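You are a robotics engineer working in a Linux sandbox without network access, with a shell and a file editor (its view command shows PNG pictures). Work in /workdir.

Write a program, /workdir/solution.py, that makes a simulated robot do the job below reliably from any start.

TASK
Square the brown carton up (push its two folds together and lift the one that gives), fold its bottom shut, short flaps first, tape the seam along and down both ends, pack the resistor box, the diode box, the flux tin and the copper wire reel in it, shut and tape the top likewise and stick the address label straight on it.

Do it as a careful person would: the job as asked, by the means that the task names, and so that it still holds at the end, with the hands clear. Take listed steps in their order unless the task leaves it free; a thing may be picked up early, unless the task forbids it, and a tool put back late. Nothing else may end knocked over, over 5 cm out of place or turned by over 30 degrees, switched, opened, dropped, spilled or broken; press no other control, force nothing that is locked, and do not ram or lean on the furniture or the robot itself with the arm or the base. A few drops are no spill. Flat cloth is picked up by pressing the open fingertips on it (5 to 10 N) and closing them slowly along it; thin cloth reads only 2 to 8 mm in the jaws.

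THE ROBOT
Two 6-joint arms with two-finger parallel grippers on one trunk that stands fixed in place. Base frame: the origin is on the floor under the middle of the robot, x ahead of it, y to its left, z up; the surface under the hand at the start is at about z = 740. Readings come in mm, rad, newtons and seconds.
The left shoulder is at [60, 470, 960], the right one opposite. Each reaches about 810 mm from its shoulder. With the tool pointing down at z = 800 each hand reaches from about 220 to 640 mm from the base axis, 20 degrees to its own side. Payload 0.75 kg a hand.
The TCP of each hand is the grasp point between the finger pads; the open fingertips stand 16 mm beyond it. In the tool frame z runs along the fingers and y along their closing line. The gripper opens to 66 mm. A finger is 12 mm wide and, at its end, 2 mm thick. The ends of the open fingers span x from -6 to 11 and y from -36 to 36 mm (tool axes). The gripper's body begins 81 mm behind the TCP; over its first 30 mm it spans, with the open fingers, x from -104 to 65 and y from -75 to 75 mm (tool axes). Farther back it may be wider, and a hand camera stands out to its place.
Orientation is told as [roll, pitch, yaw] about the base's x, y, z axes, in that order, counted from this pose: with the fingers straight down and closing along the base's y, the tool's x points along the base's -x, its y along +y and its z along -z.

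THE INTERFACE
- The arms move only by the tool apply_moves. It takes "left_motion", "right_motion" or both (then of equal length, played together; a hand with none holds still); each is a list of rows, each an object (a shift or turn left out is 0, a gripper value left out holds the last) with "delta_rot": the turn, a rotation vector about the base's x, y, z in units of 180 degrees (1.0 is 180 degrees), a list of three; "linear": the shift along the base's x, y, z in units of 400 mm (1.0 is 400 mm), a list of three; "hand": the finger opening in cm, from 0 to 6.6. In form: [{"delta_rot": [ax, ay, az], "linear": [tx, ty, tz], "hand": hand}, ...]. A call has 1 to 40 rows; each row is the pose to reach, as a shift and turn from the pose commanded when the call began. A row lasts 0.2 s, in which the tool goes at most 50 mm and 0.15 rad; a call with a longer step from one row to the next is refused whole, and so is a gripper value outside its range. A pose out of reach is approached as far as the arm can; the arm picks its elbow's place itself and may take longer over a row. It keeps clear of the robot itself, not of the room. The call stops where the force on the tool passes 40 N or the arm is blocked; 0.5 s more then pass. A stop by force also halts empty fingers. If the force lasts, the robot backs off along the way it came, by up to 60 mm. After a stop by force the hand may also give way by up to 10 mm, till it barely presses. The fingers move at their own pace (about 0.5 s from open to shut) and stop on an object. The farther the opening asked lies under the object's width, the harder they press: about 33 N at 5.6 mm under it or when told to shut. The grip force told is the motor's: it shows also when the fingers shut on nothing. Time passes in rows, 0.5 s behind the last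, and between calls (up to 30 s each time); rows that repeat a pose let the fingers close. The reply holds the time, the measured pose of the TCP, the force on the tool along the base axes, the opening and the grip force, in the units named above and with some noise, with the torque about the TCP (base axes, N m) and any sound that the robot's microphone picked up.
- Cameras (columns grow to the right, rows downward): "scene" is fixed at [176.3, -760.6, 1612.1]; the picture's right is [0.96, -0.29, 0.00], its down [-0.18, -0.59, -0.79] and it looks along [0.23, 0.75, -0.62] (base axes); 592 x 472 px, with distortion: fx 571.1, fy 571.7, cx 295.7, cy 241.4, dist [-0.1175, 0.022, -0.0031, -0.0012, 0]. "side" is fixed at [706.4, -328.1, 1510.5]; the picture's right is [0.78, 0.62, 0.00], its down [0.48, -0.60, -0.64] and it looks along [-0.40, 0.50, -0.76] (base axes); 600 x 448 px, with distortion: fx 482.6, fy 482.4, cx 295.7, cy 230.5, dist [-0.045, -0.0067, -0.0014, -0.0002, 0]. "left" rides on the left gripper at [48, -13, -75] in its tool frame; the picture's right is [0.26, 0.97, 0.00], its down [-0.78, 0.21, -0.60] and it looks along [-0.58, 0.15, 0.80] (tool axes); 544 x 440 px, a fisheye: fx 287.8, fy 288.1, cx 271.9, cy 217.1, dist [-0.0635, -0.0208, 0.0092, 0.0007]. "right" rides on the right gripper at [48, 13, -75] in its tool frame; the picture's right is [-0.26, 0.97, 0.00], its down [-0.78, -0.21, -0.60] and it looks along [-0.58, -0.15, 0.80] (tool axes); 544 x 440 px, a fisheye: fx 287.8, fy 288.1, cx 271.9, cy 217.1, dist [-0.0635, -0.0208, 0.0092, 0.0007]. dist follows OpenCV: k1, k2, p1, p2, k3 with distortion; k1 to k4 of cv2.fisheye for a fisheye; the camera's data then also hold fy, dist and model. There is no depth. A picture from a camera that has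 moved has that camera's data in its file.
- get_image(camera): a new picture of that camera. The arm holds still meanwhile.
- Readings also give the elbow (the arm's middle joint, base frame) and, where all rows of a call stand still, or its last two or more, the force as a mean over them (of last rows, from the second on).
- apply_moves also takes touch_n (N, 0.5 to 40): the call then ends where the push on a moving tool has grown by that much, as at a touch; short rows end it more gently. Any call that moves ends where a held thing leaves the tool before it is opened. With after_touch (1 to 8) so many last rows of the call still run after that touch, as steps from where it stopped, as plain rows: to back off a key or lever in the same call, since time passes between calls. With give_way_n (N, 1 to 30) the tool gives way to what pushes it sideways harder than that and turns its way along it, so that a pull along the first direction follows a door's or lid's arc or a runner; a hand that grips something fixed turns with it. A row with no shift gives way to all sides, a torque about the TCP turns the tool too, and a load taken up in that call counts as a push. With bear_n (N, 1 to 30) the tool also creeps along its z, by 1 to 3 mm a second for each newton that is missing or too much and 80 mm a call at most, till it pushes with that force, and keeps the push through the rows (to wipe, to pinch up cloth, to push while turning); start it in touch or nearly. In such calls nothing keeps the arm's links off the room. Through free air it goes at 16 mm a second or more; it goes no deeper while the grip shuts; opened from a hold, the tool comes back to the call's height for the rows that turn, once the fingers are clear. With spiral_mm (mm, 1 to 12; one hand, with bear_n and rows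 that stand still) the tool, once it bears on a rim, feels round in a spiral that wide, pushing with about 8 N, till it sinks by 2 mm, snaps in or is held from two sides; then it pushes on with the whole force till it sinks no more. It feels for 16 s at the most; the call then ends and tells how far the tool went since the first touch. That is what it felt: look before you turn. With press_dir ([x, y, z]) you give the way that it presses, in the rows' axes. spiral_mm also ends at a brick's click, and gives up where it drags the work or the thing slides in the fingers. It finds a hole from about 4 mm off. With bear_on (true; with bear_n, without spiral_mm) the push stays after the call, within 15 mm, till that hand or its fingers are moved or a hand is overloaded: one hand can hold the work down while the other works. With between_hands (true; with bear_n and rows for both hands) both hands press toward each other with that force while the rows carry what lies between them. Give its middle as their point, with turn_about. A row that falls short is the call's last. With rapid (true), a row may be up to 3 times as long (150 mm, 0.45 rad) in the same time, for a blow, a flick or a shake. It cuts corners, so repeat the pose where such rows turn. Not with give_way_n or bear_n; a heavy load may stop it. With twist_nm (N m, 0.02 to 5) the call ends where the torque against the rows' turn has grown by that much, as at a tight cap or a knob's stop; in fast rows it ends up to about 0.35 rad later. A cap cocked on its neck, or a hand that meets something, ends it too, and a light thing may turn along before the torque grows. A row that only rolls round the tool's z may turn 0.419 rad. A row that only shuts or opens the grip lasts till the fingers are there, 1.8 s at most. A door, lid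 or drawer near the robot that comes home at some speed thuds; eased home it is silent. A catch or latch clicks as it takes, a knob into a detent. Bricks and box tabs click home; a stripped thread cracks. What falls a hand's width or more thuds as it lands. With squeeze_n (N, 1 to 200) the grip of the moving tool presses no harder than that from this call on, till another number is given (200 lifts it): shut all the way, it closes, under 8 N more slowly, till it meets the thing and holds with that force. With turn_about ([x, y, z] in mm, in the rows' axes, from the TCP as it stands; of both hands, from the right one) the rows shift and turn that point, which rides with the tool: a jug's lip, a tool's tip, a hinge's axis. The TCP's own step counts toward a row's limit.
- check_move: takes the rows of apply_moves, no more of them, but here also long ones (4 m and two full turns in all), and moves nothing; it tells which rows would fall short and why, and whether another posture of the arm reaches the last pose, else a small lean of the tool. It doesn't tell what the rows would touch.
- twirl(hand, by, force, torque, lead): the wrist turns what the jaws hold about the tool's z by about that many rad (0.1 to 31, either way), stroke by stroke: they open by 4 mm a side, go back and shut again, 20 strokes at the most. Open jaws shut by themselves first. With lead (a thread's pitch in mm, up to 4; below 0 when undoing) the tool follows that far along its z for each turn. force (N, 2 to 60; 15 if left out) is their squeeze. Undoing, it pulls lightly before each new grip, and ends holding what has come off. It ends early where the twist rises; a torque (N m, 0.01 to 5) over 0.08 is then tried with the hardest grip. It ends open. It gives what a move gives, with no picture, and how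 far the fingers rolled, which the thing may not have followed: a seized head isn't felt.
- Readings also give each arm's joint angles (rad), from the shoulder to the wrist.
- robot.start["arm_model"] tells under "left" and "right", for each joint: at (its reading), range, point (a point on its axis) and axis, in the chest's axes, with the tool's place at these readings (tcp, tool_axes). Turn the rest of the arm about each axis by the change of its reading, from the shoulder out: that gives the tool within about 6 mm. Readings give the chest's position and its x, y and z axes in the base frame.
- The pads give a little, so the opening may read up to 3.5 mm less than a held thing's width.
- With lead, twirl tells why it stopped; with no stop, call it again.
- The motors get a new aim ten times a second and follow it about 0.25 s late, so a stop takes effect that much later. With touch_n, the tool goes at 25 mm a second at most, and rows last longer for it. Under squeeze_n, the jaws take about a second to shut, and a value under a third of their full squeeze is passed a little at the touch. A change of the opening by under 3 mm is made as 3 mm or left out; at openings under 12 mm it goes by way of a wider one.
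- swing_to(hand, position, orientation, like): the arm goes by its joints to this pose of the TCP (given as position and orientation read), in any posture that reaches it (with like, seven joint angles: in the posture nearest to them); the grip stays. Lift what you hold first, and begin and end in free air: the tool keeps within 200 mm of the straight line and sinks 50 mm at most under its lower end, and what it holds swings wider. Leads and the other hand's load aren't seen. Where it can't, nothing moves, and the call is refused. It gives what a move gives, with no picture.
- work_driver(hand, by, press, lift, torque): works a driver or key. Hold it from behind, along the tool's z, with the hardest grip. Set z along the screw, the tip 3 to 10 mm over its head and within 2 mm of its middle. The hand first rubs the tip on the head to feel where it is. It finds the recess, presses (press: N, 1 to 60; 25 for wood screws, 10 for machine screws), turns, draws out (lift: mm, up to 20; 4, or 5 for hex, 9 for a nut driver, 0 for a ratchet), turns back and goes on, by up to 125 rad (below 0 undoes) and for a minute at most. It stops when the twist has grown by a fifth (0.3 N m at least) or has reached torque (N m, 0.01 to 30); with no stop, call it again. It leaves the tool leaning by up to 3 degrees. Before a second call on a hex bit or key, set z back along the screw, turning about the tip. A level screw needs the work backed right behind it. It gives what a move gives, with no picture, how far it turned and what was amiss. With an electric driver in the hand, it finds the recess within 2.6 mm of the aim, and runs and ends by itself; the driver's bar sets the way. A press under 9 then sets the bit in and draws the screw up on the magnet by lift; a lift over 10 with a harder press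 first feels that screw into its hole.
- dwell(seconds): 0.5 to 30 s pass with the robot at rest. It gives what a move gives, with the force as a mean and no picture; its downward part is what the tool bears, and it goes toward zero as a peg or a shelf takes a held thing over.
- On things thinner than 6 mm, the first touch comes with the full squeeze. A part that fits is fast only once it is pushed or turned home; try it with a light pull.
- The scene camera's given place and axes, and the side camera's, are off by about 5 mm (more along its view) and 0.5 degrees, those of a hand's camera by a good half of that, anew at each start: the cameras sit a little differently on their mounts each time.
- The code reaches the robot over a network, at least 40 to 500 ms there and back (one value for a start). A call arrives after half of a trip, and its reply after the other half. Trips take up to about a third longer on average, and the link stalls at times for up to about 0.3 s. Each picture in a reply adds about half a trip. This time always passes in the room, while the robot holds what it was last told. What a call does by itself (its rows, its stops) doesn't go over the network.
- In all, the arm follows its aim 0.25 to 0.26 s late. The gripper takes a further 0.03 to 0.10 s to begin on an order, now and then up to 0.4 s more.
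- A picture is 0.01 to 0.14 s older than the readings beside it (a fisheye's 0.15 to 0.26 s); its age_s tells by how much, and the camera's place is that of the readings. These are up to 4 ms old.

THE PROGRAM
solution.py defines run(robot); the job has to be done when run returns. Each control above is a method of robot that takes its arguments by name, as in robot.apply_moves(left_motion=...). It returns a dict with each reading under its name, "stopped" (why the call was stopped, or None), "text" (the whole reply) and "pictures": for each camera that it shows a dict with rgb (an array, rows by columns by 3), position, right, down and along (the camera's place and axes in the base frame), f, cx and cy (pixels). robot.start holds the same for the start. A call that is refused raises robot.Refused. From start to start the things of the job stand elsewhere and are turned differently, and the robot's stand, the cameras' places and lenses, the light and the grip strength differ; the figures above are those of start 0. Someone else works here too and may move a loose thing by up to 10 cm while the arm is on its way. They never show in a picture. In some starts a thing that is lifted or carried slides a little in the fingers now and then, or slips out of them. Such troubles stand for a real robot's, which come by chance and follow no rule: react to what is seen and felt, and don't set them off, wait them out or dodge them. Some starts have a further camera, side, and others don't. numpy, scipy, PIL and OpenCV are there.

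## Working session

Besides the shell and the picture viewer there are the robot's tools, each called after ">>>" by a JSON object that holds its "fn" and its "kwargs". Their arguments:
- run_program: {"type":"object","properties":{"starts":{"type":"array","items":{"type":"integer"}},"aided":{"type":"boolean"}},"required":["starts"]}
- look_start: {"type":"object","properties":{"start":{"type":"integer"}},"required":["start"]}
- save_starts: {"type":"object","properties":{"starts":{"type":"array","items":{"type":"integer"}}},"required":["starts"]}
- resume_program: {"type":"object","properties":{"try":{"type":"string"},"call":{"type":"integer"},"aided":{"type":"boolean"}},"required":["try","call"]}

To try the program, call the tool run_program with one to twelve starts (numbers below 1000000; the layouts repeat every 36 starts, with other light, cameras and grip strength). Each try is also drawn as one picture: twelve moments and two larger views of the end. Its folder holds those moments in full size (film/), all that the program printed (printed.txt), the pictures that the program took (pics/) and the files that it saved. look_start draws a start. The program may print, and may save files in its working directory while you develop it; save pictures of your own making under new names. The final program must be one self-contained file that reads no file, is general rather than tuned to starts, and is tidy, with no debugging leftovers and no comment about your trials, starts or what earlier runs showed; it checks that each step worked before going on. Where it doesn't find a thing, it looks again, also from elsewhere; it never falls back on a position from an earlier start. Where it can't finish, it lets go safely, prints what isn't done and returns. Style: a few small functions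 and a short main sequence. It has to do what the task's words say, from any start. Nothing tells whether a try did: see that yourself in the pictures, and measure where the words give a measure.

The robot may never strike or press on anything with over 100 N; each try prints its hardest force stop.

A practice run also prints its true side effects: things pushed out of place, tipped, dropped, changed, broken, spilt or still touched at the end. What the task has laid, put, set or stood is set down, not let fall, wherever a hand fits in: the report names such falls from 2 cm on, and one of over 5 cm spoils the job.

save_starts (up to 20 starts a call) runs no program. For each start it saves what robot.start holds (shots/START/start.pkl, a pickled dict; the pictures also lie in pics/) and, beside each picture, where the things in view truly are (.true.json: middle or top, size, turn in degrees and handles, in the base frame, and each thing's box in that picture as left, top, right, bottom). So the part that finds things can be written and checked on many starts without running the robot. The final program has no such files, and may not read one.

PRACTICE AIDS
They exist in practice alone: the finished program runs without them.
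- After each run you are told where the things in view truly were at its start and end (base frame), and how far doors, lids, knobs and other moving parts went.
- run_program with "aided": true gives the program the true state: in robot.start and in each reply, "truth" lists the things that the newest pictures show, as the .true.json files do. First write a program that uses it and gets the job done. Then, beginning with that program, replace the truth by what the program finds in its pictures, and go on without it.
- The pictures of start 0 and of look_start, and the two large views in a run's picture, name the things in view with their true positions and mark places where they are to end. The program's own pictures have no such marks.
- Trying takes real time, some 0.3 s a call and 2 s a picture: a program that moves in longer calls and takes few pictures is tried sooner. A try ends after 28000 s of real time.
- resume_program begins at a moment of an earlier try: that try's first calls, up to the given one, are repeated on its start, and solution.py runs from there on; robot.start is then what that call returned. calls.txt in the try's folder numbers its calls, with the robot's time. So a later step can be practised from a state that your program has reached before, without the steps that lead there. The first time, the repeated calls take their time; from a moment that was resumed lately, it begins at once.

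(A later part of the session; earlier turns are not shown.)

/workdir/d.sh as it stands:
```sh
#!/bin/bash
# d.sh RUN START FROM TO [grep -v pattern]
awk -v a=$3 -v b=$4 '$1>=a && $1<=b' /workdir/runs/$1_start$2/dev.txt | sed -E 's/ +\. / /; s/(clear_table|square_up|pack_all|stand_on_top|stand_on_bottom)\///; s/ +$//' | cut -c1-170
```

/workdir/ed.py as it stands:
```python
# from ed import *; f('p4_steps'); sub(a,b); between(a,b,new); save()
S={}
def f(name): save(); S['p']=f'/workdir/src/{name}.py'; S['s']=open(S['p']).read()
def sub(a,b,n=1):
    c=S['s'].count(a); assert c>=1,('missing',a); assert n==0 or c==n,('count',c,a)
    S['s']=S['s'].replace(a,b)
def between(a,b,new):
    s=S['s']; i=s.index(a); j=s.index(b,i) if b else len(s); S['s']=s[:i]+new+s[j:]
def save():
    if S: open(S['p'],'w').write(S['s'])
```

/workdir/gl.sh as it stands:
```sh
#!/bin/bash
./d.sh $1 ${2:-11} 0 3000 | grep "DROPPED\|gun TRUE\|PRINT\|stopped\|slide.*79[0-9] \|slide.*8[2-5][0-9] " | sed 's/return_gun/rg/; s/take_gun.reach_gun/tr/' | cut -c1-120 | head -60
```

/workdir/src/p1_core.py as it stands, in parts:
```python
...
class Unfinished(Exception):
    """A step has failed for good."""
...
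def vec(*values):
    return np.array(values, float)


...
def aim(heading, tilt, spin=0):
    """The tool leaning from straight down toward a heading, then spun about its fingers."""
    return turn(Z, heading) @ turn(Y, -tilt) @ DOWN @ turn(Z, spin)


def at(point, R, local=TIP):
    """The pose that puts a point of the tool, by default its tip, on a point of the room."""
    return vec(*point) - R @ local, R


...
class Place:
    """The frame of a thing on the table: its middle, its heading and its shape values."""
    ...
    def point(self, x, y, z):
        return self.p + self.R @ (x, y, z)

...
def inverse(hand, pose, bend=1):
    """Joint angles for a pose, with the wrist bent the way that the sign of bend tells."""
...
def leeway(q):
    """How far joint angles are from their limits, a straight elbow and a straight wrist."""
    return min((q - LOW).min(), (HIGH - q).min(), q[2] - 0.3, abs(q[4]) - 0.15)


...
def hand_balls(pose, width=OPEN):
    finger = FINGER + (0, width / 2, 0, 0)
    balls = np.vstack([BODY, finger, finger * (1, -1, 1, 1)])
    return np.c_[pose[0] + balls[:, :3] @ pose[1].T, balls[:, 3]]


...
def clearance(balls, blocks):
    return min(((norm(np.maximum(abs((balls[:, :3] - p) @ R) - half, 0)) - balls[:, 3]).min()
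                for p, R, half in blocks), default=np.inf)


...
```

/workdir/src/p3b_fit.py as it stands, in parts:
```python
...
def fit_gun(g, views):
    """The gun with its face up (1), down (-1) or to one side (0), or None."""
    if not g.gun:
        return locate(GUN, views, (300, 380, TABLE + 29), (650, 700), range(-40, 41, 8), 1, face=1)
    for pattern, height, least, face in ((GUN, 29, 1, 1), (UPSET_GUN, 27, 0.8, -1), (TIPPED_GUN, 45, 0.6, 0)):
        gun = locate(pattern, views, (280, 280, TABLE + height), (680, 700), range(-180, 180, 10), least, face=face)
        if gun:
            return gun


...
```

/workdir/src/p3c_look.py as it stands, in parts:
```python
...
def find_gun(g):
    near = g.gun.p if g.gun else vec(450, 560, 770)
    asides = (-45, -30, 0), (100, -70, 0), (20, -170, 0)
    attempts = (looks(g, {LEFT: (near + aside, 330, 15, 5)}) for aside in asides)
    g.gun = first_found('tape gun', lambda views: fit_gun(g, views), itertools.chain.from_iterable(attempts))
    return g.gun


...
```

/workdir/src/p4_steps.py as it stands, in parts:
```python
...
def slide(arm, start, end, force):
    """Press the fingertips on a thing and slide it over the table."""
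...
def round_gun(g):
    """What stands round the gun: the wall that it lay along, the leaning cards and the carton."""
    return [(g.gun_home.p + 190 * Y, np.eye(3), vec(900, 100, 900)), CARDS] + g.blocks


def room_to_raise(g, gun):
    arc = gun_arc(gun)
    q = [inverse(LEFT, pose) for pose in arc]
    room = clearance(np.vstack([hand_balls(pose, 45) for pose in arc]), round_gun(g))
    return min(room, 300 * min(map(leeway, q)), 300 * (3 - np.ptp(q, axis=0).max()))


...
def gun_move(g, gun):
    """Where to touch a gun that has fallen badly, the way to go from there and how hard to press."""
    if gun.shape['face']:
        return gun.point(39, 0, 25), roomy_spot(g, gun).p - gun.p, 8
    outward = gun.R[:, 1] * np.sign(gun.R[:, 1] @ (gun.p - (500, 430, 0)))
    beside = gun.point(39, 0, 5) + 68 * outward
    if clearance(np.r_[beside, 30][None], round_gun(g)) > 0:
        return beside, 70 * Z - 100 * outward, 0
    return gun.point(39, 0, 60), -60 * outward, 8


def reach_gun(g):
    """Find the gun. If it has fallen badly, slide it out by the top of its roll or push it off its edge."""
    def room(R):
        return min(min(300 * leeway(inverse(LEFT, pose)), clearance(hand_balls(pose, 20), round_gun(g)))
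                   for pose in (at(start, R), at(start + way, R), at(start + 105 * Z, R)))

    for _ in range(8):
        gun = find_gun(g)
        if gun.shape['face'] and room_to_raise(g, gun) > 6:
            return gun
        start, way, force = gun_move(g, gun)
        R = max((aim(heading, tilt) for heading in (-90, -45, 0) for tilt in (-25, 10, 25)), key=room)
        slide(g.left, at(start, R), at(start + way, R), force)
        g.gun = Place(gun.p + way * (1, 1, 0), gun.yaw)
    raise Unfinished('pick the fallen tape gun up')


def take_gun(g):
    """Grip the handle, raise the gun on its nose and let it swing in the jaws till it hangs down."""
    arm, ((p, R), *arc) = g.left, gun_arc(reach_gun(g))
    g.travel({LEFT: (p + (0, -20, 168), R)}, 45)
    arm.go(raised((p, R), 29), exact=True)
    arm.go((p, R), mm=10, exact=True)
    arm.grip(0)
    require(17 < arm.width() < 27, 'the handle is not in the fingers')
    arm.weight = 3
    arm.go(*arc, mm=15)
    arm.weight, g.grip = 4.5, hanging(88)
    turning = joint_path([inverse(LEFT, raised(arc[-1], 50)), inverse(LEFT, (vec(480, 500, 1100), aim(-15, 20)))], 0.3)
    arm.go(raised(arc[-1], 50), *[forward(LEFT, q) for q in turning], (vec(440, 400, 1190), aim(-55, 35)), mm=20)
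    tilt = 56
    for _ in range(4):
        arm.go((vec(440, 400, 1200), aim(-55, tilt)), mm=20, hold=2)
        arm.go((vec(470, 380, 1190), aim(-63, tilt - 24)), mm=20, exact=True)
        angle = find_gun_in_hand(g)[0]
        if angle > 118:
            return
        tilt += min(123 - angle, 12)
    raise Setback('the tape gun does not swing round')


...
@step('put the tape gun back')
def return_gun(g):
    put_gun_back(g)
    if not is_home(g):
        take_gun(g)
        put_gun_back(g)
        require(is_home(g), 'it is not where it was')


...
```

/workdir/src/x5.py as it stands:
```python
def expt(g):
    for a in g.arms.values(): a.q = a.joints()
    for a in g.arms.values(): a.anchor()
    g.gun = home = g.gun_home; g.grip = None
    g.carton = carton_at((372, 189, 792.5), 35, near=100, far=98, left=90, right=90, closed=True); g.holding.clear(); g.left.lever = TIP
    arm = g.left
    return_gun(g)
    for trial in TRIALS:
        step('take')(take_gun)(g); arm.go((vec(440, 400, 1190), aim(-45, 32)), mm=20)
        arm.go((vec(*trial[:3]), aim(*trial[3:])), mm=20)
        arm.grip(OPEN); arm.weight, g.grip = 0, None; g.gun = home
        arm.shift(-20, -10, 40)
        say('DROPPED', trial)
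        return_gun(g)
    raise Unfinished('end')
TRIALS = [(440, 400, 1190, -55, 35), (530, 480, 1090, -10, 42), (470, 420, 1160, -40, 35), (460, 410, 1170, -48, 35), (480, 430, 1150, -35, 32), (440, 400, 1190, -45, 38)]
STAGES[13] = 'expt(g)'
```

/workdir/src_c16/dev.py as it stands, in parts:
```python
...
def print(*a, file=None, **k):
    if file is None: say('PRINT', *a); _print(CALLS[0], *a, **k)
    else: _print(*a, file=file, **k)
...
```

```bash
cd /workdir; grep -n "^FINGER\|^BODY" -A3 src/p1_core.py | head -14; python3 - <<'E'
from ed import *
f('p4_steps')
between('def reach_gun(g):', 'def take_gun(g):', '''def reach_gun(g):
    """Find the gun. If it has fallen badly, slide it out by the top of its roll or push it off its edge."""
    def room(R):
        poses = at(start, R), at(start + way, R), at(start + 105 * Z, R)
        roll = [] if force else [(gun.point(39, 0, 0), gun.R, vec(55, 30, 60))]
        return min(clearance(hand_balls(poses[0], 20), roll), *(300 * leeway(inverse(LEFT, pose)) for pose in poses),
                   clearance(np.vstack([hand_balls(pose, 20) for pose in poses]), round_gun(g)))

    for _ in range(8):
        gun = find_gun(g)
        if gun.shape['face'] and room_to_raise(g, gun) > 6:
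            return gun
        start, way, force = gun_move(g, gun)
        R = max((aim(heading, tilt) for heading in range(-120, 61, 30) for tilt in (-25, 10, 25)), key=room)
        slide(g.left, at(start, R), at(start + way, R), force)
        g.gun = Place(gun.p + way * (1, 1, 0), gun.yaw)
    raise Unfinished('pick the fallen tape gun up')


''')
sub("gun.point(39, 0, 5) + 68", "gun.point(39, 0, 12) + 68")
save()
E
grep -n "^def locate" -B1 -A22 src/p3b_fit.py; grep -n "^def pattern_score" -A18 src/p3b_fit.py; sed -n 80,95p src/p3c_look.py
```

```text
111:BODY = np.array([(-8, y, -91, 22) for y in (-60, -30, 0, 30, 60)]
112-                + [(x, y, -91, 16) for x in (-25, 12) for y in (-62, 62)]
113-                + [(55, 0, -85, 24), (30, 0, -95, 20), (-95, 0, -118, 32), (-55, 0, -118, 18),
114-                   (0, 0, -130, 35), (0, 0, -165, 35)], float)
115:FINGER = np.array([(3, 1, 12, 5), (3, 2, -5, 9), (0, 5, -28, 15), (0, 4, -55, 24)], float)
116-
117-
118-def chain(hand, q):
178-
179:def locate(pattern, views, low, high, yaws, least=0.7, **shape):
180-    """The place between two level corners where a pattern fits, or None."""
181-    score = pattern_score(pattern, views, lambda points, ways: placed(points, ways, low[2]))
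182-    grid = np.mgrid[low[0]:high[0]:7, low[1]:high[1]:7, :1].reshape(3, -1).T
183-    ways = best_of(score, np.vstack([grid + (0, 0, yaw) for yaw in yaws]), 0, 1500)
184-    way = search(score, ways, vec(0.6, 0.6, np.ptp(yaws) ** 0.5 / 20), ROUNDS[1:])
185-    if score(way[None], 3).max() > least:
186-        return Place((*way[:2], low[2]), way[2], **shape)
187-
188-
189:def locate_good(name, views, low, high, floor):
190-    length, width, height = size = GOODS[name]
191-    yaws = range(-180, 180, 20) if length > width else [0]
192-    return locate(good_pattern(name), views, (*low, floor + height / 2), high, yaws, size=size)
193-
194-
195-def fit_good(g, name, views):
196-    return locate_good(name, views, (230, -200), (720, 420), TABLE)
197-
198-
199-def fit_packed(g, name, views):
200-    return locate_good(name, views, g.carton.p[:2] - (100, 70), g.carton.p[:2] + (100, 70), TABLE + 8)
201-
202-
203-def fit_label(g, views):
204-    return locate(LABEL, views, (450, -150, TABLE + 75), (680, 220), range(-30, 31, 10), 0.85)
205-
206-
207-def fit_stuck(g, views):
208-    top = g.carton.point(0, 0, 55)
209-    return locate(LABEL, views, top - (80, 80, 0), top + (80, 80, 0), g.carton.yaw + np.arange(-30, 31, 10), 0.6)
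210-
211-
129:def pattern_score(pattern, views, place):
130-    """A function that tells how well a pattern fits in each view; place(points, ways) puts it in the room."""
131-    pieces, patches = np.vstack(pattern[0]), pattern[1]
132-    maps = [[tint_maps(view, *patch[1:]) for patch in patches] for view in views]
133-
134-    def score(ways, level):
135-        edges, spots, rows = place(pieces, ways), [place(patch[0].mean(1), ways) for patch in patches], []
136-        for view, tints in zip(views, maps):
137-            found, in_view, _ = np.mean(on_edges(view, edges, level), axis=-1)
138-            colours = [sample(tint[level], view.pixels(points)).mean(1) for tint, points in zip(tints, spots)]
139-            rows.append(np.prod(colours, axis=0) ** (1 / len(colours)) * (0.3 + found / (in_view + 0.1)))
140-        return np.array(rows)
141-    return score
142-
143-
144-def best_of(score, ways, level, count):
145-    scores = np.hstack([score(some, level).sum(0) for some in np.array_split(ways, len(ways) // 500 + 1)])
146-    return ways[np.argsort(-scores)[:count]]
147-
    return first_found('label', lambda views: fit_stuck(g, views), looks(g, sights))


def find_gun(g):
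    near = g.gun.p if g.gun else vec(450, 560, 770)
    asides = (-45, -30, 0), (100, -70, 0), (20, -170, 0)
    attempts = (looks(g, {LEFT: (near + aside, 330, 15, 5)}) for aside in asides)
    g.gun = first_found('tape gun', lambda views: fit_gun(g, views), itertools.chain.from_iterable(attempts))
    return g.gun


def find_gun_in_hand(g):
    views = (prepare(photograph(g.left), g.left.blind & False, g.left.table) for _ in range(2))
    g.grip = first_found('tape gun', lambda view: fit_grip(g, view), views)
    return g.grip
```

```bash
cd /workdir; sed -i 's/(UPSET_GUN, 27, 0.8, -1)/(UPSET_GUN, 27, 0.85, -1)/' src/p3b_fit.py; sed -i 's/^TRIALS = .*/TRIALS = [(530, 480, 1090, -10, 42), (470, 420, 1160, -40, 35), (480, 430, 1150, -35, 32), (440, 400, 1190, -55, 35), (490, 440, 1140, -25, 36)]/' src/x5.py; python3 mk.py quit=12 resume='110_start1010:13' x=x5
```

```text
resume 110_start1010 call 682
```

>>> {"fn": "resume_program", "kwargs": {"try": "111_start1010", "call": 922, "aided": true}}

```text
start 1010: the program ran to its end; ended at 2982 s after 524 calls; force stops 0; side effects: none; picture: runs/116_start1010/film.png
truly, at the start (base frame, mm): resistor box middle [321.0, 31.0, 755.0], turned 27.0 degrees; brown carton inside top [404.0, 357.0, 818.0], turned -88.0 degrees; diode box middle [442.0, 46.0, 754.0], turned -68.0 degrees; flux tin middle [444.0, -86.0, 753.0], turned -33.0 degrees; copper wire reel middle [354.0, -105.0, 756.0], turned 40.0 degrees; address label middle [545.0, -37.0, 815.0], turned -79.0 degrees; brown carton left bottom flap middle [363.0, 391.0, 748.0], turned to 0.0 degrees (shut 90.0, open 0.0); brown carton left wall middle [448.0, 393.0, 748.0], turned to 2.0 degrees (shut 90.0, open 0.0); brown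 carton front bottom flap middle [360.0, 356.0, 742.0], turned to 0.0 degrees (shut 90.0, open 0.0); red tape gun middle [456.0, 549.0, 769.0], turned -1.0 degrees; brown carton left top flap middle [533.0, 395.0, 748.0], turned to 0.0 degrees (shut 90.0, open 0.0); brown carton front top flap middle [538.0, 360.0, 742.0], turned to 0.0 degrees (shut 90.0, open 0.0); blue banana plug middle [391.0, -188.0, 746.0], turned 90.0 degrees; black banana plug middle [329.0, -191.0, 746.0], turned 90.0 degrees; label feeder middle [570.0, -32.0, 777.0], turned -79.0 degrees; brown carton right bottom flap middle [369.0, 171.0, 744.0], turned to -0.0 degrees (shut 90.0, open 0.0)
truly, at the end (base frame, mm): brown carton middle [356.0, 50.0, 792.0], turned -161.0 degrees; address label middle [545.0, -37.0, 815.0], turned -79.0 degrees; red tape gun middle [462.0, 545.0, 769.0], turned -1.0 degrees; green banana plug middle [298.0, -224.0, 746.0], turned 90.0 degrees; red banana plug middle [360.0, -226.0, 746.0], turned 90.0 degrees; black banana plug middle [329.0, -191.0, 746.0], turned 90.0 degrees; blue banana plug middle [391.0, -188.0, 746.0], turned 90.0 degrees; yellow banana plug middle [422.0, -222.0, 746.0], turned 90.0 degrees; brown carton back wall middle [301.0, 194.0, 792.0], turned to 92.5 degrees (shut 90.0, open 0.0); brown carton back top flap middle [313.0, 157.0, 843.0], turned to 90.2 degrees (shut 90.0, open 0.0); brown carton left top flap middle [399.0, 145.0, 834.0], turned to 98.1 degrees (shut 90.0, open 0.0); brown carton left wall middle [434.0, 158.0, 792.0], turned to 87.5 degrees (shut 90.0, open 0.0); brown carton back bottom flap middle [313.0, 157.0, 742.0], turned to 90.0 degrees (shut 90.0, open 0.0); brown carton front top flap middle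 [344.0, 86.0, 843.0], turned to 90.5 degrees (shut 90.0, open 0.0); wiring chart middle [688.0, -390.0, 894.0], turned -90.0 degrees
truly, parts that move: brown carton left bottom flap turns from 90 (shut) to 0 (open) degrees: 0 at the start, 0 to 89.7 on the way, 89.7 at the end; brown carton left wall turns from 90 (shut) to 0 (open) degrees: 2 at the start, 2 to 87.5 on the way, 87.5 at the end; brown carton front bottom flap turns from 90 (shut) to 0 (open) degrees: 0 at the start, 0 to 0 on the way, 0 at the end; brown carton left top flap turns from 90 (shut) to 0 (open) degrees: 0 at the start, 0 to 98.2 on the way, 98.1 at the end; brown carton front top flap turns from 90 (shut) to 0 (open) degrees: 0 at the start, 0 to 90.5 on the way, 90.5 at the end; brown carton right bottom flap turns from 90 (shut) to 0 (open) degrees: -0 at the start, -0 to -0 on the way, -0 at the end; brown carton back top flap turns from 90 (shut) to 0 (open) degrees: 90.2 at the start, 90.2 to 90.2 on the way, 90.2 at the end; brown carton back wall turns from 90 (shut) to 0 (open) degrees: 92.5 at the start, 92.5 to 92.5 on the way, 92.5 at the end
1131 put the tape gun back: stopped in row 5 (left hand): the held thing left the tool; the commanded pose is now the measured one
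1206 Not done: end stage 13
```

```bash
cd /workdir; ./d.sh 116 1010 0 3000 | grep "DROPPED\|gun TRUE.*GOT [0-9]\|PRINT\|stopped" | sed 's/return_gun/rg/; s/take_gun.reach_gun/tr/' | cut -c1-100 | head -70
```

```text
690 rg/is_home/find_gun gun TRUE 573,408,789 y129 t90 GOT 590,401,785 y126 f0 q86 7.3s
693 rg/tr/find_gun gun TRUE 573,408,789 y129 t90 GOT 586,405,785 y127 f0 q71 7.4s
703 rg/tr/find_gun gun TRUE 481,313,767 y171 t176 GOT 495,308,767 y169 f-1 q115 5.7s
711 rg/tr/find_gun gun TRUE 450,369,767 y172 t176 GOT 465,365,767 y169 f-1 q107 5.5s
742 rg/is_home/find_gun gun TRUE 464,547,769 y-1 t0 GOT 476,542,769 y-2 f1 q156 3.7s
745 tr/find_gun gun TRUE 464,547,769 y-1 t0 GOT 476,542,769 y-2 f1 q156 3.7s
765 DROPPED (530, 480, 1090, -10, 42)
771 rg/is_home/find_gun gun TRUE 571,438,789 y180 t90 GOT 590,429,785 y-179 f0 q61 5.6s
774 rg/tr/find_gun gun TRUE 571,438,789 y180 t90 GOT 586,433,785 y176 f0 q70 7.0s
783 rg/tr/find_gun gun TRUE 579,317,767 y-143 t176 GOT 591,314,767 y-144 f-1 q99 5.0s
793 rg/tr/find_gun gun TRUE 455,461,767 y-132 t176 GOT 469,461,767 y-132 f-1 q92 5.3s
826 rg/is_home/find_gun gun TRUE 462,546,769 y1 t0 GOT 474,542,769 y0 f1 q158 3.7s
829 tr/find_gun gun TRUE 462,546,769 y1 t0 GOT 474,542,769 y0 f1 q157 3.6s
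850 DROPPED (470, 420, 1160, -40, 35)
853 rg/is_home/find_gun gun TRUE 552,546,769 y-163 t0 GOT 566,539,769 y-164 f1 q153 3.4s
856 rg/tr/find_gun gun TRUE 552,546,769 y-163 t0 GOT 566,539,769 y-164 f1 q148 3.4s
865 rg/tr/find_gun gun TRUE 464,480,769 y-163 t0 GOT 477,474,769 y-164 f1 q146 3.6s
897 rg/is_home/find_gun gun TRUE 464,546,769 y0 t0 GOT 476,541,769 y-1 f1 q159 3.4s
900 tr/find_gun gun TRUE 464,546,769 y0 t0 GOT 476,541,769 y-1 f1 q154 3.4s
919 DROPPED (480, 430, 1150, -35, 32)
922 rg/is_home/find_gun gun TRUE 605,540,789 y-164 t90 GOT 588,525,785 y-165 f0 q72 7.2s
925 rg/tr/find_gun gun TRUE 605,540,789 y-164 t90 GOT 625,534,785 y-165 f0 q83 7.4s
939 rg/tr/find_gun gun TRUE 610,478,789 y-166 t90 GOT 625,473,785 y-170 f0 q79 7.5s
952 rg/tr/find_gun gun TRUE 651,360,767 y-111 t176 GOT 663,358,767 y-110 f-1 q92 5.0s
964 rg/tr/find_gun gun TRUE 512,400,767 y-112 t176 GOT 524,399,767 y-111 f-1 q93 5.0s
996 rg/is_home/find_gun gun TRUE 464,546,769 y-1 t0 GOT 476,541,769 y-1 f1 q157 2.4s
999 tr/find_gun gun TRUE 464,546,769 y-1 t0 GOT 476,541,769 y-1 f1 q156 2.4s
1021 DROPPED (440, 400, 1190, -55, 35)
1030 rg/is_home/find_gun gun TRUE 648,411,767 y-135 t176 GOT 664,407,767 y-132 f-1 q93 3.3s
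1033 rg/tr/find_gun gun TRUE 648,411,767 y-135 t176 GOT 662,408,767 y-135 f-1 q95 3.4s
1043 rg/tr/find_gun gun TRUE 425,461,767 y-134 t176 GOT 439,461,767 y-134 f-1 q95 3.5s
1074 rg/is_home/find_gun gun TRUE 463,544,769 y0 t0 GOT 475,540,769 y-0 f1 q159 2.2s
1077 tr/find_gun gun TRUE 463,544,769 y0 t0 GOT 476,540,769 y-0 f1 q157 2.2s
1097 DROPPED (490, 440, 1140, -25, 36)
1100 rg/is_home/find_gun gun TRUE 421,455,769 y-97 t0 GOT 433,453,769 y-97 f1 q128 2.3s
1103 rg/tr/find_gun gun TRUE 421,455,769 y-97 t0 GOT 432,452,769 y-97 f1 q129 2.1s
1129 rg/put_gun_back t2803 l 516,445,1147 e96,74,-137 F1,0,2 w0 stopped in row 5 (left hand): the he
1131 PRINT put the tape gun back: stopped in row 5 (left hand): the held thing left the tool; the co
1144 rg/is_home/find_gun gun TRUE 580,507,789 y-128 t90 GOT 606,491,785 y-116 f0 q66 7.8s
1147 rg/tr/find_gun gun TRUE 580,507,789 y-128 t90 GOT 598,501,785 y-125 f0 q78 7.8s
1158 rg/tr/find_gun gun TRUE 543,540,789 y-141 t90 GOT 560,535,785 y-140 f0 q83 7.7s
1166 rg/tr/find_gun gun TRUE 642,439,767 y-104 t176 GOT 654,436,767 y-103 f-1 q94 5.7s
1175 rg/tr/find_gun gun TRUE 532,405,767 y-105 t176 GOT 544,404,767 y-103 f-1 q89 5.6s
1206 rg/is_home/find_gun gun TRUE 462,545,769 y-1 t0 GOT 474,541,769 y-1 f1 q158 3.8s
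1206 PRINT Not done: end stage 13
```

```bash
cd /workdir; cp -r src src_c17; awk 'length>120' src/p*.py; python3 mk.py quit=12; python3 -c "print([n%36 for n in range(2000,2012)])"
```

```text
[20, 21, 22, 23, 24, 25, 26, 27, 28, 29, 30, 31]
```

>>> {"fn": "run_program", "kwargs": {"starts": [2000,2001,2002,2003,2004,2005,2006,2007,2008,2009,2010,2011], "aided": true}}

```text
start 2000: the program ran to its end; ended at 1730 s after 779 calls; force stops 0; side effects: none; picture: runs/117_start2000/film.png
truly, at the start (base frame, mm): resistor box middle [341.0, 6.0, 755.0], turned -85.0 degrees; brown carton inside top [357.0, 352.0, 818.0], turned -91.0 degrees; diode box middle [430.0, -1.0, 754.0], turned 12.0 degrees; flux tin middle [426.0, -81.0, 753.0], turned 2.0 degrees; copper wire reel middle [338.0, -101.0, 756.0], turned 170.0 degrees; address label middle [549.0, 13.0, 815.0], turned -102.0 degrees; brown carton left bottom flap middle [317.0, 388.0, 748.0], turned to 0.0 degrees (shut 90.0, open 0.0); brown carton left wall middle [402.0, 386.0, 748.0], turned to 2.0 degrees (shut 90.0, open 0.0); brown carton front bottom flap middle [312.0, 352.0, 742.0], turned to 0.0 degrees (shut 90.0, open 0.0); red tape gun middle [439.0, 549.0, 769.0], turned -1.0 degrees; brown carton left top flap middle [487.0, 385.0, 748.0], turned to 0.0 degrees (shut 90.0, open 0.0); brown carton right bottom flap middle [313.0, 167.0, 744.0], turned to -0.0 degrees (shut 90.0, open 0.0); brown carton front top flap middle [490.0, 350.0, 742.0], turned to 0.0 degrees (shut 90.0, open 0.0); brown carton back bottom flap middle [310.0, 203.0, 751.0], turned to 0.0 degrees (shut 90.0, open 0.0); brown carton right wall middle [398.0, 166.0, 744.0], turned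 to 2.0 degrees (shut 90.0, open 0.0); black banana plug middle [329.0, -192.0, 746.0], turned 90.0 degrees
truly, at the end (base frame, mm): brown carton middle [431.0, 126.0, 792.0], turned -145.0 degrees; address label middle [402.0, 165.0, 845.0], turned -55.0 degrees; green banana plug middle [298.0, -225.0, 746.0], turned 90.0 degrees; red banana plug middle [360.0, -227.0, 746.0], turned 90.0 degrees; black banana plug middle [329.0, -192.0, 746.0], turned 90.0 degrees; brown carton back top flap middle [360.0, 218.0, 843.0], turned to 90.1 degrees (shut 90.0, open 0.0); blue banana plug middle [391.0, -189.0, 746.0], turned 90.0 degrees; yellow banana plug middle [422.0, -223.0, 746.0], turned 90.0 degrees; brown carton left top flap middle [446.0, 229.0, 835.0], turned to 95.5 degrees (shut 90.0, open 0.0); brown carton back wall middle [338.0, 249.0, 792.0], turned to 92.6 degrees (shut 90.0, open 0.0); red tape gun middle [437.0, 547.0, 769.0], turned -2.0 degrees; brown carton front top flap middle [409.0, 158.0, 843.0], turned to 90.5 degrees (shut 90.0, open 0.0); brown carton left wall middle [477.0, 252.0, 792.0], turned to 87.4 degrees (shut 90.0, open 0.0); brown carton right top flap middle [323.0, 147.0, 835.0], turned to 96.7 degrees (shut 90.0, open 0.0); brown carton right wall middle [293.0, 124.0, 792.0], turned to 87.4 degrees (shut 90.0, open 0.0); wiring chart middle [687.0, -390.0, 894.0], turned -90.0 degrees
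truly, parts that move: brown carton left bottom flap turns from 90 (shut) to 0 (open) degrees: 0 at the start, 0 to 164.1 on the way, 89.7 at the end; brown carton left wall turns from 90 (shut) to 0 (open) degrees: 2 at the start, 2 to 135 on the way, 87.4 at the end; brown carton front bottom flap turns from 90 (shut) to 0 (open) degrees: 0 at the start, -1.5 to 90.5 on the way, 90 at the end; brown carton left top flap turns from 90 (shut) to 0 (open) degrees: 0 at the start, -4.9 to 160.7 on the way, 95.5 at the end; brown carton right bottom flap turns from 90 (shut) to 0 (open) degrees: -0 at the start, -0 to 158.3 on the way, 89.7 at the end; brown carton front top flap turns from 90 (shut) to 0 (open) degrees: 0 at the start, -94.8 to 90.5 on the way, 90.5 at the end; brown carton back bottom flap turns from 90 (shut) to 0 (open) degrees: 0 at the start, -6.5 to 90.5 on the way, 90 at the end; brown carton right wall turns from 90 (shut) to 0 (open) degrees: 2 at the start, 2 to 135 on the way, 87.4 at the end
332 rips [3, 1, 3, 5, 1, 3]
361 bare []
721 rips [4, 1, 2, 5, 2, 3]
749 bare []
779 DONE t1730

start 2001: the program ran to its end; ended at 1791 s after 852 calls; force stops 0; side effects: none; picture: runs/117_start2001/film.png
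truly, at the start (base frame, mm): resistor box middle [304.0, 41.0, 755.0], turned -77.0 degrees; brown carton inside top [455.0, 350.0, 818.0], turned -116.0 degrees; diode box middle [466.0, -55.0, 754.0], turned 100.0 degrees; flux tin middle [580.0, 101.0, 753.0], turned 154.0 degrees; copper wire reel middle [313.0, -118.0, 756.0], turned 109.0 degrees; address label middle [560.0, -25.0, 815.0], turned -110.0 degrees; brown carton back bottom flap middle [350.0, 234.0, 751.0], turned to 0.0 degrees (shut 90.0, open 0.0); brown carton front bottom flap middle [415.0, 369.0, 742.0], turned to 0.0 degrees (shut 90.0, open 0.0); brown carton left bottom flap middle [433.0, 399.0, 748.0], turned to 0.0 degrees (shut 90.0, open 0.0); brown carton right bottom flap middle [338.0, 200.0, 744.0], turned to -0.0 degrees (shut 90.0, open 0.0); brown carton back wall middle [430.0, 195.0, 751.0], turned to 178.0 degrees (shut 90.0, open 0.0); wiring chart middle [687.0, -390.0, 894.0], turned -90.0 degrees; brown carton left wall middle [510.0, 362.0, 748.0], turned to 2.0 degrees (shut 90.0, open 0.0); brown carton right wall middle [415.0, 163.0, 744.0], turned to 2.0 degrees (shut 90.0, open 0.0); brown carton back top flap middle [510.0, 157.0, 751.0], turned to 0.0 degrees (shut 90.0, open 0.0); brown carton front top flap middle [575.0, 292.0, 742.0], turned to 0.0 degrees (shut 90.0, open 0.0)
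truly, at the end (base frame, mm): brown carton middle [430.0, 120.0, 792.0], turned -146.0 degrees; address label middle [401.0, 155.0, 845.0], turned -56.0 degrees; green banana plug middle [298.0, -225.0, 746.0], turned 90.0 degrees; red banana plug middle [360.0, -227.0, 746.0], turned 90.0 degrees; black banana plug middle [329.0, -192.0, 746.0], turned 90.0 degrees; blue banana plug middle [391.0, -200.0, 746.0], turned 89.0 degrees; brown carton back top flap middle [360.0, 212.0, 843.0], turned to 90.2 degrees (shut 90.0, open 0.0); yellow banana plug middle [422.0, -223.0, 746.0], turned 90.0 degrees; brown carton left top flap middle [447.0, 222.0, 834.0], turned to 97.0 degrees (shut 90.0, open 0.0); brown carton back wall middle [339.0, 244.0, 792.0], turned to 92.5 degrees (shut 90.0, open 0.0); red tape gun middle [460.0, 534.0, 769.0], turned 2.0 degrees; brown carton front top flap middle [409.0, 152.0, 843.0], turned to 90.5 degrees (shut 90.0, open 0.0); brown carton left wall middle [477.0, 245.0, 792.0], turned to 87.5 degrees (shut 90.0, open 0.0); brown carton right top flap middle [322.0, 141.0, 833.0], turned to 99.7 degrees (shut 90.0, open 0.0); brown carton right wall middle [292.0, 119.0, 792.0], turned to 87.5 degrees (shut 90.0, open 0.0); wiring chart middle [687.0, -390.0, 894.0], turned -90.0 degrees
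truly, parts that move: brown carton back bottom flap turns from 90 (shut) to 0 (open) degrees: 0 at the start, -8.6 to 90.6 on the way, 90 at the end; brown carton front bottom flap turns from 90 (shut) to 0 (open) degrees: 0 at the start, -1.5 to 90.6 on the way, 90 at the end; brown carton left bottom flap turns from 90 (shut) to 0 (open) degrees: 0 at the start, 0 to 165.6 on the way, 89.7 at the end; brown carton right bottom flap turns from 90 (shut) to 0 (open) degrees: -0 at the start, -0 to 165 on the way, 89.7 at the end; brown carton back wall turns from 90 (shut) to 0 (open) degrees: 178 at the start, 45 to 178 on the way, 92.5 at the end; brown carton left wall turns from 90 (shut) to 0 (open) degrees: 2 at the start, 2 to 135 on the way, 87.5 at the end; brown carton right wall turns from 90 (shut) to 0 (open) degrees: 2 at the start, 2 to 135 on the way, 87.5 at the end; brown carton back top flap turns from 90 (shut) to 0 (open) degrees: 0 at the start, -97.6 to 90.6 on the way, 90.2 at the end
405 rips [3, 1, 2, 5, 2, 2]
435 bare []
787 rips [5, 1, 2, 6, 1, 4]
819 bare []
852 DONE t1790

start 2002: the program ran to its end; ended at 1672 s after 820 calls; force stops 0; side effects: none; picture: runs/117_start2002/film.png
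truly, at the start (base frame, mm): resistor box middle [287.0, 18.0, 755.0], turned -78.0 degrees; brown carton inside top [395.0, 345.0, 818.0], turned -90.0 degrees; diode box middle [409.0, 29.0, 754.0], turned -115.0 degrees; flux tin middle [416.0, -98.0, 753.0], turned -76.0 degrees; copper wire reel middle [320.0, -96.0, 756.0], turned -90.0 degrees; address label middle [545.0, -25.0, 815.0], turned -90.0 degrees; black banana plug middle [329.0, -191.0, 746.0], turned 90.0 degrees; blue banana plug middle [391.0, -188.0, 746.0], turned 90.0 degrees; brown carton left bottom flap middle [355.0, 380.0, 748.0], turned to 0.0 degrees (shut 90.0, open 0.0); brown carton front bottom flap middle [351.0, 345.0, 742.0], turned to 0.0 degrees (shut 90.0, open 0.0); label feeder middle [571.0, -25.0, 777.0], turned -90.0 degrees; brown carton right bottom flap middle [355.0, 160.0, 744.0], turned to -0.0 degrees (shut 90.0, open 0.0); brown carton back bottom flap middle [351.0, 195.0, 751.0], turned to 0.0 degrees (shut 90.0, open 0.0); red banana plug middle [360.0, -226.0, 746.0], turned 90.0 degrees; green banana plug middle [298.0, -224.0, 746.0], turned 90.0 degrees; yellow banana plug middle [422.0, -222.0, 746.0], turned 90.0 degrees
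truly, at the end (base frame, mm): brown carton middle [420.0, 117.0, 792.0], turned -148.0 degrees; address label middle [390.0, 155.0, 845.0], turned -56.0 degrees; green banana plug middle [298.0, -224.0, 746.0], turned 90.0 degrees; red banana plug middle [360.0, -226.0, 746.0], turned 90.0 degrees; black banana plug middle [329.0, -191.0, 746.0], turned 90.0 degrees; brown carton back top flap middle [353.0, 212.0, 843.0], turned to 90.1 degrees (shut 90.0, open 0.0); blue banana plug middle [391.0, -188.0, 746.0], turned 90.0 degrees; yellow banana plug middle [422.0, -222.0, 746.0], turned 90.0 degrees; brown carton left top flap middle [440.0, 218.0, 835.0], turned to 96.0 degrees (shut 90.0, open 0.0); brown carton back wall middle [333.0, 244.0, 792.0], turned to 92.5 degrees (shut 90.0, open 0.0); red tape gun middle [441.0, 550.0, 769.0], turned -1.0 degrees; brown carton front top flap middle [399.0, 149.0, 843.0], turned to 90.5 degrees (shut 90.0, open 0.0); brown carton left wall middle [471.0, 240.0, 792.0], turned to 87.5 degrees (shut 90.0, open 0.0); brown carton right top flap middle [313.0, 143.0, 836.0], turned to 94.6 degrees (shut 90.0, open 0.0); brown carton right wall middle [281.0, 121.0, 792.0], turned to 87.5 degrees (shut 90.0, open 0.0); wiring chart middle [688.0, -390.0, 894.0], turned -90.0 degrees
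truly, parts that move: brown carton left bottom flap turns from 90 (shut) to 0 (open) degrees: 0 at the start, 0 to 163.2 on the way, 89.7 at the end; brown carton front bottom flap turns from 90 (shut) to 0 (open) degrees: 0 at the start, -1.5 to 90.5 on the way, 90 at the end; brown carton right bottom flap turns from 90 (shut) to 0 (open) degrees: -0 at the start, -0 to 160.4 on the way, 89.7 at the end; brown carton back bottom flap turns from 90 (shut) to 0 (open) degrees: 0 at the start, -5.5 to 90.4 on the way, 90 at the end; brown carton back wall turns from 90 (shut) to 0 (open) degrees: 178 at the start, 45 to 178 on the way, 92.5 at the end; brown carton left wall turns from 90 (shut) to 0 (open) degrees: 2 at the start, 2 to 135 on the way, 87.5 at the end; brown carton right wall turns from 90 (shut) to 0 (open) degrees: 2 at the start, 2 to 135 on the way, 87.5 at the end; brown carton right top flap turns from 90 (shut) to 0 (open) degrees: -0 at the start, -0 to 161.9 on the way, 94.6 at the end
363 rips [2, 5, 1, 1, 5, 2, 1]
395 bare []
754 rips [2, 5, 1, 1, 1, 5, 1, 3]
784 bare []
820 DONE t1671

start 2003: the program ran to its end; ended at 1672 s after 811 calls; force stops 0; side effects: none; picture: runs/117_start2003/film.png
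truly, at the start (base frame, mm): resistor box middle [306.0, 105.0, 755.0], turned -119.0 degrees; brown carton inside top [478.0, 312.0, 818.0], turned -79.0 degrees; diode box middle [409.0, 62.0, 754.0], turned 116.0 degrees; flux tin middle [431.0, -81.0, 753.0], turned -70.0 degrees; copper wire reel middle [317.0, -64.0, 756.0], turned -94.0 degrees; address label middle [538.0, -31.0, 815.0], turned -120.0 degrees; brown carton left bottom flap middle [432.0, 339.0, 748.0], turned to 0.0 degrees (shut 90.0, open 0.0); brown carton left wall middle [515.0, 355.0, 748.0], turned to 2.0 degrees (shut 90.0, open 0.0); brown carton front bottom flap middle [435.0, 304.0, 742.0], turned to 0.0 degrees (shut 90.0, open 0.0); red tape gun middle [466.0, 557.0, 769.0], turned -1.0 degrees; brown carton left top flap middle [599.0, 371.0, 748.0], turned to 0.0 degrees (shut 90.0, open 0.0); black banana plug middle [329.0, -192.0, 746.0], turned 90.0 degrees; brown carton right bottom flap middle [473.0, 123.0, 744.0], turned to -0.0 degrees (shut 90.0, open 0.0); brown carton front top flap middle [609.0, 337.0, 742.0], turned to 0.0 degrees (shut 90.0, open 0.0); brown carton back bottom flap middle [462.0, 157.0, 751.0], turned to 0.0 degrees (shut 90.0, open 0.0); blue banana plug middle [391.0, -189.0, 746.0], turned 90.0 degrees
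truly, at the end (base frame, mm): brown carton middle [423.0, 119.0, 792.0], turned -147.0 degrees; address label middle [398.0, 152.0, 845.0], turned -57.0 degrees; green banana plug middle [298.0, -225.0, 746.0], turned 90.0 degrees; red banana plug middle [360.0, -227.0, 746.0], turned 90.0 degrees; black banana plug middle [329.0, -192.0, 746.0], turned 90.0 degrees; brown carton back top flap middle [355.0, 212.0, 843.0], turned to 90.3 degrees (shut 90.0, open 0.0); blue banana plug middle [391.0, -189.0, 746.0], turned 90.0 degrees; yellow banana plug middle [422.0, -223.0, 746.0], turned 90.0 degrees; brown carton left top flap middle [441.0, 221.0, 833.0], turned to 99.9 degrees (shut 90.0, open 0.0); brown carton back wall middle [334.0, 244.0, 792.0], turned to 92.5 degrees (shut 90.0, open 0.0); brown carton left wall middle [472.0, 243.0, 792.0], turned to 87.5 degrees (shut 90.0, open 0.0); brown carton front top flap middle [402.0, 151.0, 843.0], turned to 90.6 degrees (shut 90.0, open 0.0); brown carton right top flap middle [316.0, 142.0, 833.0], turned to 98.5 degrees (shut 90.0, open 0.0); red tape gun middle [474.0, 558.0, 769.0], turned -1.0 degrees; brown carton right wall middle [285.0, 120.0, 792.0], turned to 87.5 degrees (shut 90.0, open 0.0); wiring chart middle [687.0, -390.0, 894.0], turned -90.0 degrees
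truly, parts that move: brown carton left bottom flap turns from 90 (shut) to 0 (open) degrees: 0 at the start, 0 to 164 on the way, 89.7 at the end; brown carton left wall turns from 90 (shut) to 0 (open) degrees: 2 at the start, 2 to 135 on the way, 87.5 at the end; brown carton front bottom flap turns from 90 (shut) to 0 (open) degrees: 0 at the start, -1.5 to 90.5 on the way, 90 at the end; brown carton left top flap turns from 90 (shut) to 0 (open) degrees: 0 at the start, -9.5 to 166.1 on the way, 99.9 at the end; brown carton right bottom flap turns from 90 (shut) to 0 (open) degrees: -0 at the start, -0 to 164.6 on the way, 89.7 at the end; brown carton front top flap turns from 90 (shut) to 0 (open) degrees: 0 at the start, -101.4 to 90.6 on the way, 90.6 at the end; brown carton back bottom flap turns from 90 (shut) to 0 (open) degrees: 0 at the start, -8.7 to 90.6 on the way, 90 at the end; brown carton right wall turns from 90 (shut) to 0 (open) degrees: 2 at the start, 2 to 135 on the way, 87.5 at the end
367 rips [3, 1, 2, 5, 1, 1, 2]
396 bare []
753 rips [3, 1, 1, 5, 2, 3, 1]
781 bare []
811 DONE t1672

start 2004: the program ran to its end; ended at 1817 s after 817 calls; force stops 0; side effects: none; picture: runs/117_start2004/film.png
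truly, at the start (base frame, mm): resistor box middle [359.0, 74.0, 755.0], turned -103.0 degrees; brown carton inside top [445.0, 395.0, 818.0], turned -90.0 degrees; diode box middle [467.0, 33.0, 754.0], turned -85.0 degrees; flux tin middle [447.0, -55.0, 753.0], turned 159.0 degrees; copper wire reel middle [333.0, -67.0, 756.0], turned -12.0 degrees; address label middle [558.0, 74.0, 815.0], turned -93.0 degrees; brown carton front bottom flap middle [401.0, 395.0, 742.0], turned to 0.0 degrees (shut 90.0, open 0.0); brown carton back bottom flap middle [401.0, 245.0, 751.0], turned to 0.0 degrees (shut 90.0, open 0.0); brown carton left bottom flap middle [405.0, 430.0, 748.0], turned to 0.0 degrees (shut 90.0, open 0.0); brown carton right bottom flap middle [405.0, 210.0, 744.0], turned to -0.0 degrees (shut 90.0, open 0.0); brown carton left wall middle [490.0, 430.0, 748.0], turned to 2.0 degrees (shut 90.0, open 0.0); brown carton back wall middle [490.0, 245.0, 751.0], turned to 178.0 degrees (shut 90.0, open 0.0); black banana plug middle [379.0, -142.0, 746.0], turned 90.0 degrees; green banana plug middle [348.0, -175.0, 746.0], turned 90.0 degrees; blue banana plug middle [441.0, -139.0, 746.0], turned 90.0 degrees; brown carton front top flap middle [579.0, 395.0, 742.0], turned to 0.0 degrees (shut 90.0, open 0.0)
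truly, at the end (base frame, mm): brown carton middle [425.0, 119.0, 792.0], turned -147.0 degrees; address label middle [396.0, 155.0, 845.0], turned -56.0 degrees; green banana plug middle [348.0, -175.0, 746.0], turned 90.0 degrees; brown carton back top flap middle [356.0, 211.0, 843.0], turned to 90.1 degrees (shut 90.0, open 0.0); red banana plug middle [410.0, -177.0, 746.0], turned 90.0 degrees; brown carton left top flap middle [443.0, 220.0, 835.0], turned to 96.2 degrees (shut 90.0, open 0.0); black banana plug middle [379.0, -142.0, 746.0], turned 90.0 degrees; brown carton back wall middle [335.0, 243.0, 792.0], turned to 92.6 degrees (shut 90.0, open 0.0); blue banana plug middle [441.0, -139.0, 746.0], turned 90.0 degrees; yellow banana plug middle [472.0, -173.0, 746.0], turned 90.0 degrees; brown carton left wall middle [473.0, 243.0, 792.0], turned to 87.4 degrees (shut 90.0, open 0.0); brown carton front top flap middle [404.0, 151.0, 843.0], turned to 90.5 degrees (shut 90.0, open 0.0); brown carton right top flap middle [318.0, 141.0, 836.0], turned to 95.4 degrees (shut 90.0, open 0.0); red tape gun middle [490.0, 588.0, 769.0], turned -1.0 degrees; brown carton right wall middle [287.0, 119.0, 792.0], turned to 87.4 degrees (shut 90.0, open 0.0)
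truly, parts that move: brown carton front bottom flap turns from 90 (shut) to 0 (open) degrees: 0 at the start, -1.5 to 90.5 on the way, 90 at the end; brown carton back bottom flap turns from 90 (shut) to 0 (open) degrees: 0 at the start, -6.5 to 90.6 on the way, 90 at the end; brown carton left bottom flap turns from 90 (shut) to 0 (open) degrees: 0 at the start, 0 to 168.9 on the way, 89.7 at the end; brown carton right bottom flap turns from 90 (shut) to 0 (open) degrees: -0 at the start, -0 to 169.8 on the way, 89.7 at the end; brown carton left wall turns from 90 (shut) to 0 (open) degrees: 2 at the start, 2 to 135 on the way, 87.4 at the end; brown carton back wall turns from 90 (shut) to 0 (open) degrees: 178 at the start, 45 to 178 on the way, 92.6 at the end; brown carton front top flap turns from 90 (shut) to 0 (open) degrees: 0 at the start, -95.4 to 90.5 on the way, 90.5 at the end; brown carton right wall turns from 90 (shut) to 0 (open) degrees: 2 at the start, 2 to 135 on the way, 87.4 at the end
378 rips [4, 1, 2, 5, 1, 1, 2]
408 bare []
757 rips [4, 1, 1, 5, 2, 3]
786 bare []
817 DONE t1817

start 2005: the program ran to its end; ended at 1658 s after 794 calls; force stops 0; side effects: none; picture: runs/117_start2005/film.png
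truly, at the start (base frame, mm): resistor box middle [315.0, 19.0, 755.0], turned -76.0 degrees; brown carton inside top [373.0, 318.0, 818.0], turned -59.0 degrees; diode box middle [421.0, 21.0, 754.0], turned 30.0 degrees; flux tin middle [412.0, -70.0, 753.0], turned -144.0 degrees; copper wire reel middle [297.0, -85.0, 756.0], turned 110.0 degrees; address label middle [561.0, 2.0, 815.0], turned -98.0 degrees; brown carton back bottom flap middle [413.0, 167.0, 751.0], turned to 0.0 degrees (shut 90.0, open 0.0); brown carton right bottom flap middle [435.0, 139.0, 744.0], turned to -0.0 degrees (shut 90.0, open 0.0); brown carton left wall middle [393.0, 371.0, 748.0], turned to 2.0 degrees (shut 90.0, open 0.0); brown carton left top flap middle [465.0, 415.0, 748.0], turned to 0.0 degrees (shut 90.0, open 0.0); black banana plug middle [329.0, -191.0, 746.0], turned 90.0 degrees; red tape gun middle [462.0, 549.0, 769.0], turned -3.0 degrees; brown carton left bottom flap middle [320.0, 326.0, 748.0], turned to 0.0 degrees (shut 90.0, open 0.0); blue banana plug middle [391.0, -188.0, 746.0], turned 90.0 degrees; brown carton front top flap middle [487.0, 387.0, 742.0], turned to 0.0 degrees (shut 90.0, open 0.0); green banana plug middle [298.0, -224.0, 746.0], turned 90.0 degrees
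truly, at the end (base frame, mm): brown carton middle [418.0, 119.0, 792.0], turned -147.0 degrees; address label middle [395.0, 151.0, 845.0], turned -58.0 degrees; green banana plug middle [298.0, -224.0, 746.0], turned 90.0 degrees; red banana plug middle [360.0, -226.0, 746.0], turned 90.0 degrees; black banana plug middle [329.0, -191.0, 746.0], turned 90.0 degrees; blue banana plug middle [391.0, -188.0, 746.0], turned 90.0 degrees; brown carton back top flap middle [349.0, 212.0, 843.0], turned to 90.2 degrees (shut 90.0, open 0.0); yellow banana plug middle [422.0, -222.0, 746.0], turned 90.0 degrees; brown carton left top flap middle [436.0, 221.0, 833.0], turned to 99.0 degrees (shut 90.0, open 0.0); brown carton back wall middle [328.0, 244.0, 792.0], turned to 92.5 degrees (shut 90.0, open 0.0); brown carton left wall middle [466.0, 243.0, 792.0], turned to 87.5 degrees (shut 90.0, open 0.0); brown carton front top flap middle [397.0, 151.0, 843.0], turned to 90.6 degrees (shut 90.0, open 0.0); red tape gun middle [464.0, 548.0, 769.0], turned -2.0 degrees; brown carton right top flap middle [310.0, 142.0, 834.0], turned to 98.2 degrees (shut 90.0, open 0.0); brown carton right wall middle [279.0, 120.0, 792.0], turned to 87.5 degrees (shut 90.0, open 0.0); wiring chart middle [688.0, -390.0, 894.0], turned -90.0 degrees
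truly, parts that move: brown carton back bottom flap turns from 90 (shut) to 0 (open) degrees: 0 at the start, -7.3 to 90.6 on the way, 90 at the end; brown carton right bottom flap turns from 90 (shut) to 0 (open) degrees: -0 at the start, -0 to 165.1 on the way, 89.7 at the end; brown carton left wall turns from 90 (shut) to 0 (open) degrees: 2 at the start, 2 to 135 on the way, 87.5 at the end; brown carton left top flap turns from 90 (shut) to 0 (open) degrees: 0 at the start, -8.9 to 166.6 on the way, 99 at the end; brown carton left bottom flap turns from 90 (shut) to 0 (open) degrees: 0 at the start, 0 to 168.2 on the way, 89.7 at the end; brown carton front top flap turns from 90 (shut) to 0 (open) degrees: 0 at the start, -96.9 to 90.6 on the way, 90.6 at the end; brown carton right wall turns from 90 (shut) to 0 (open) degrees: 2 at the start, 2 to 135 on the way, 87.5 at the end; brown carton back wall turns from 90 (shut) to 0 (open) degrees: 178 at the start, 45 to 178 on the way, 92.5 at the end
334 rips [2, 4, 1, 1, 2, 5, 1, 1, 2]
363 bare []
735 rips [3, 1, 1, 3, 4, 2, 3, 1]
763 bare []
794 DONE t1658

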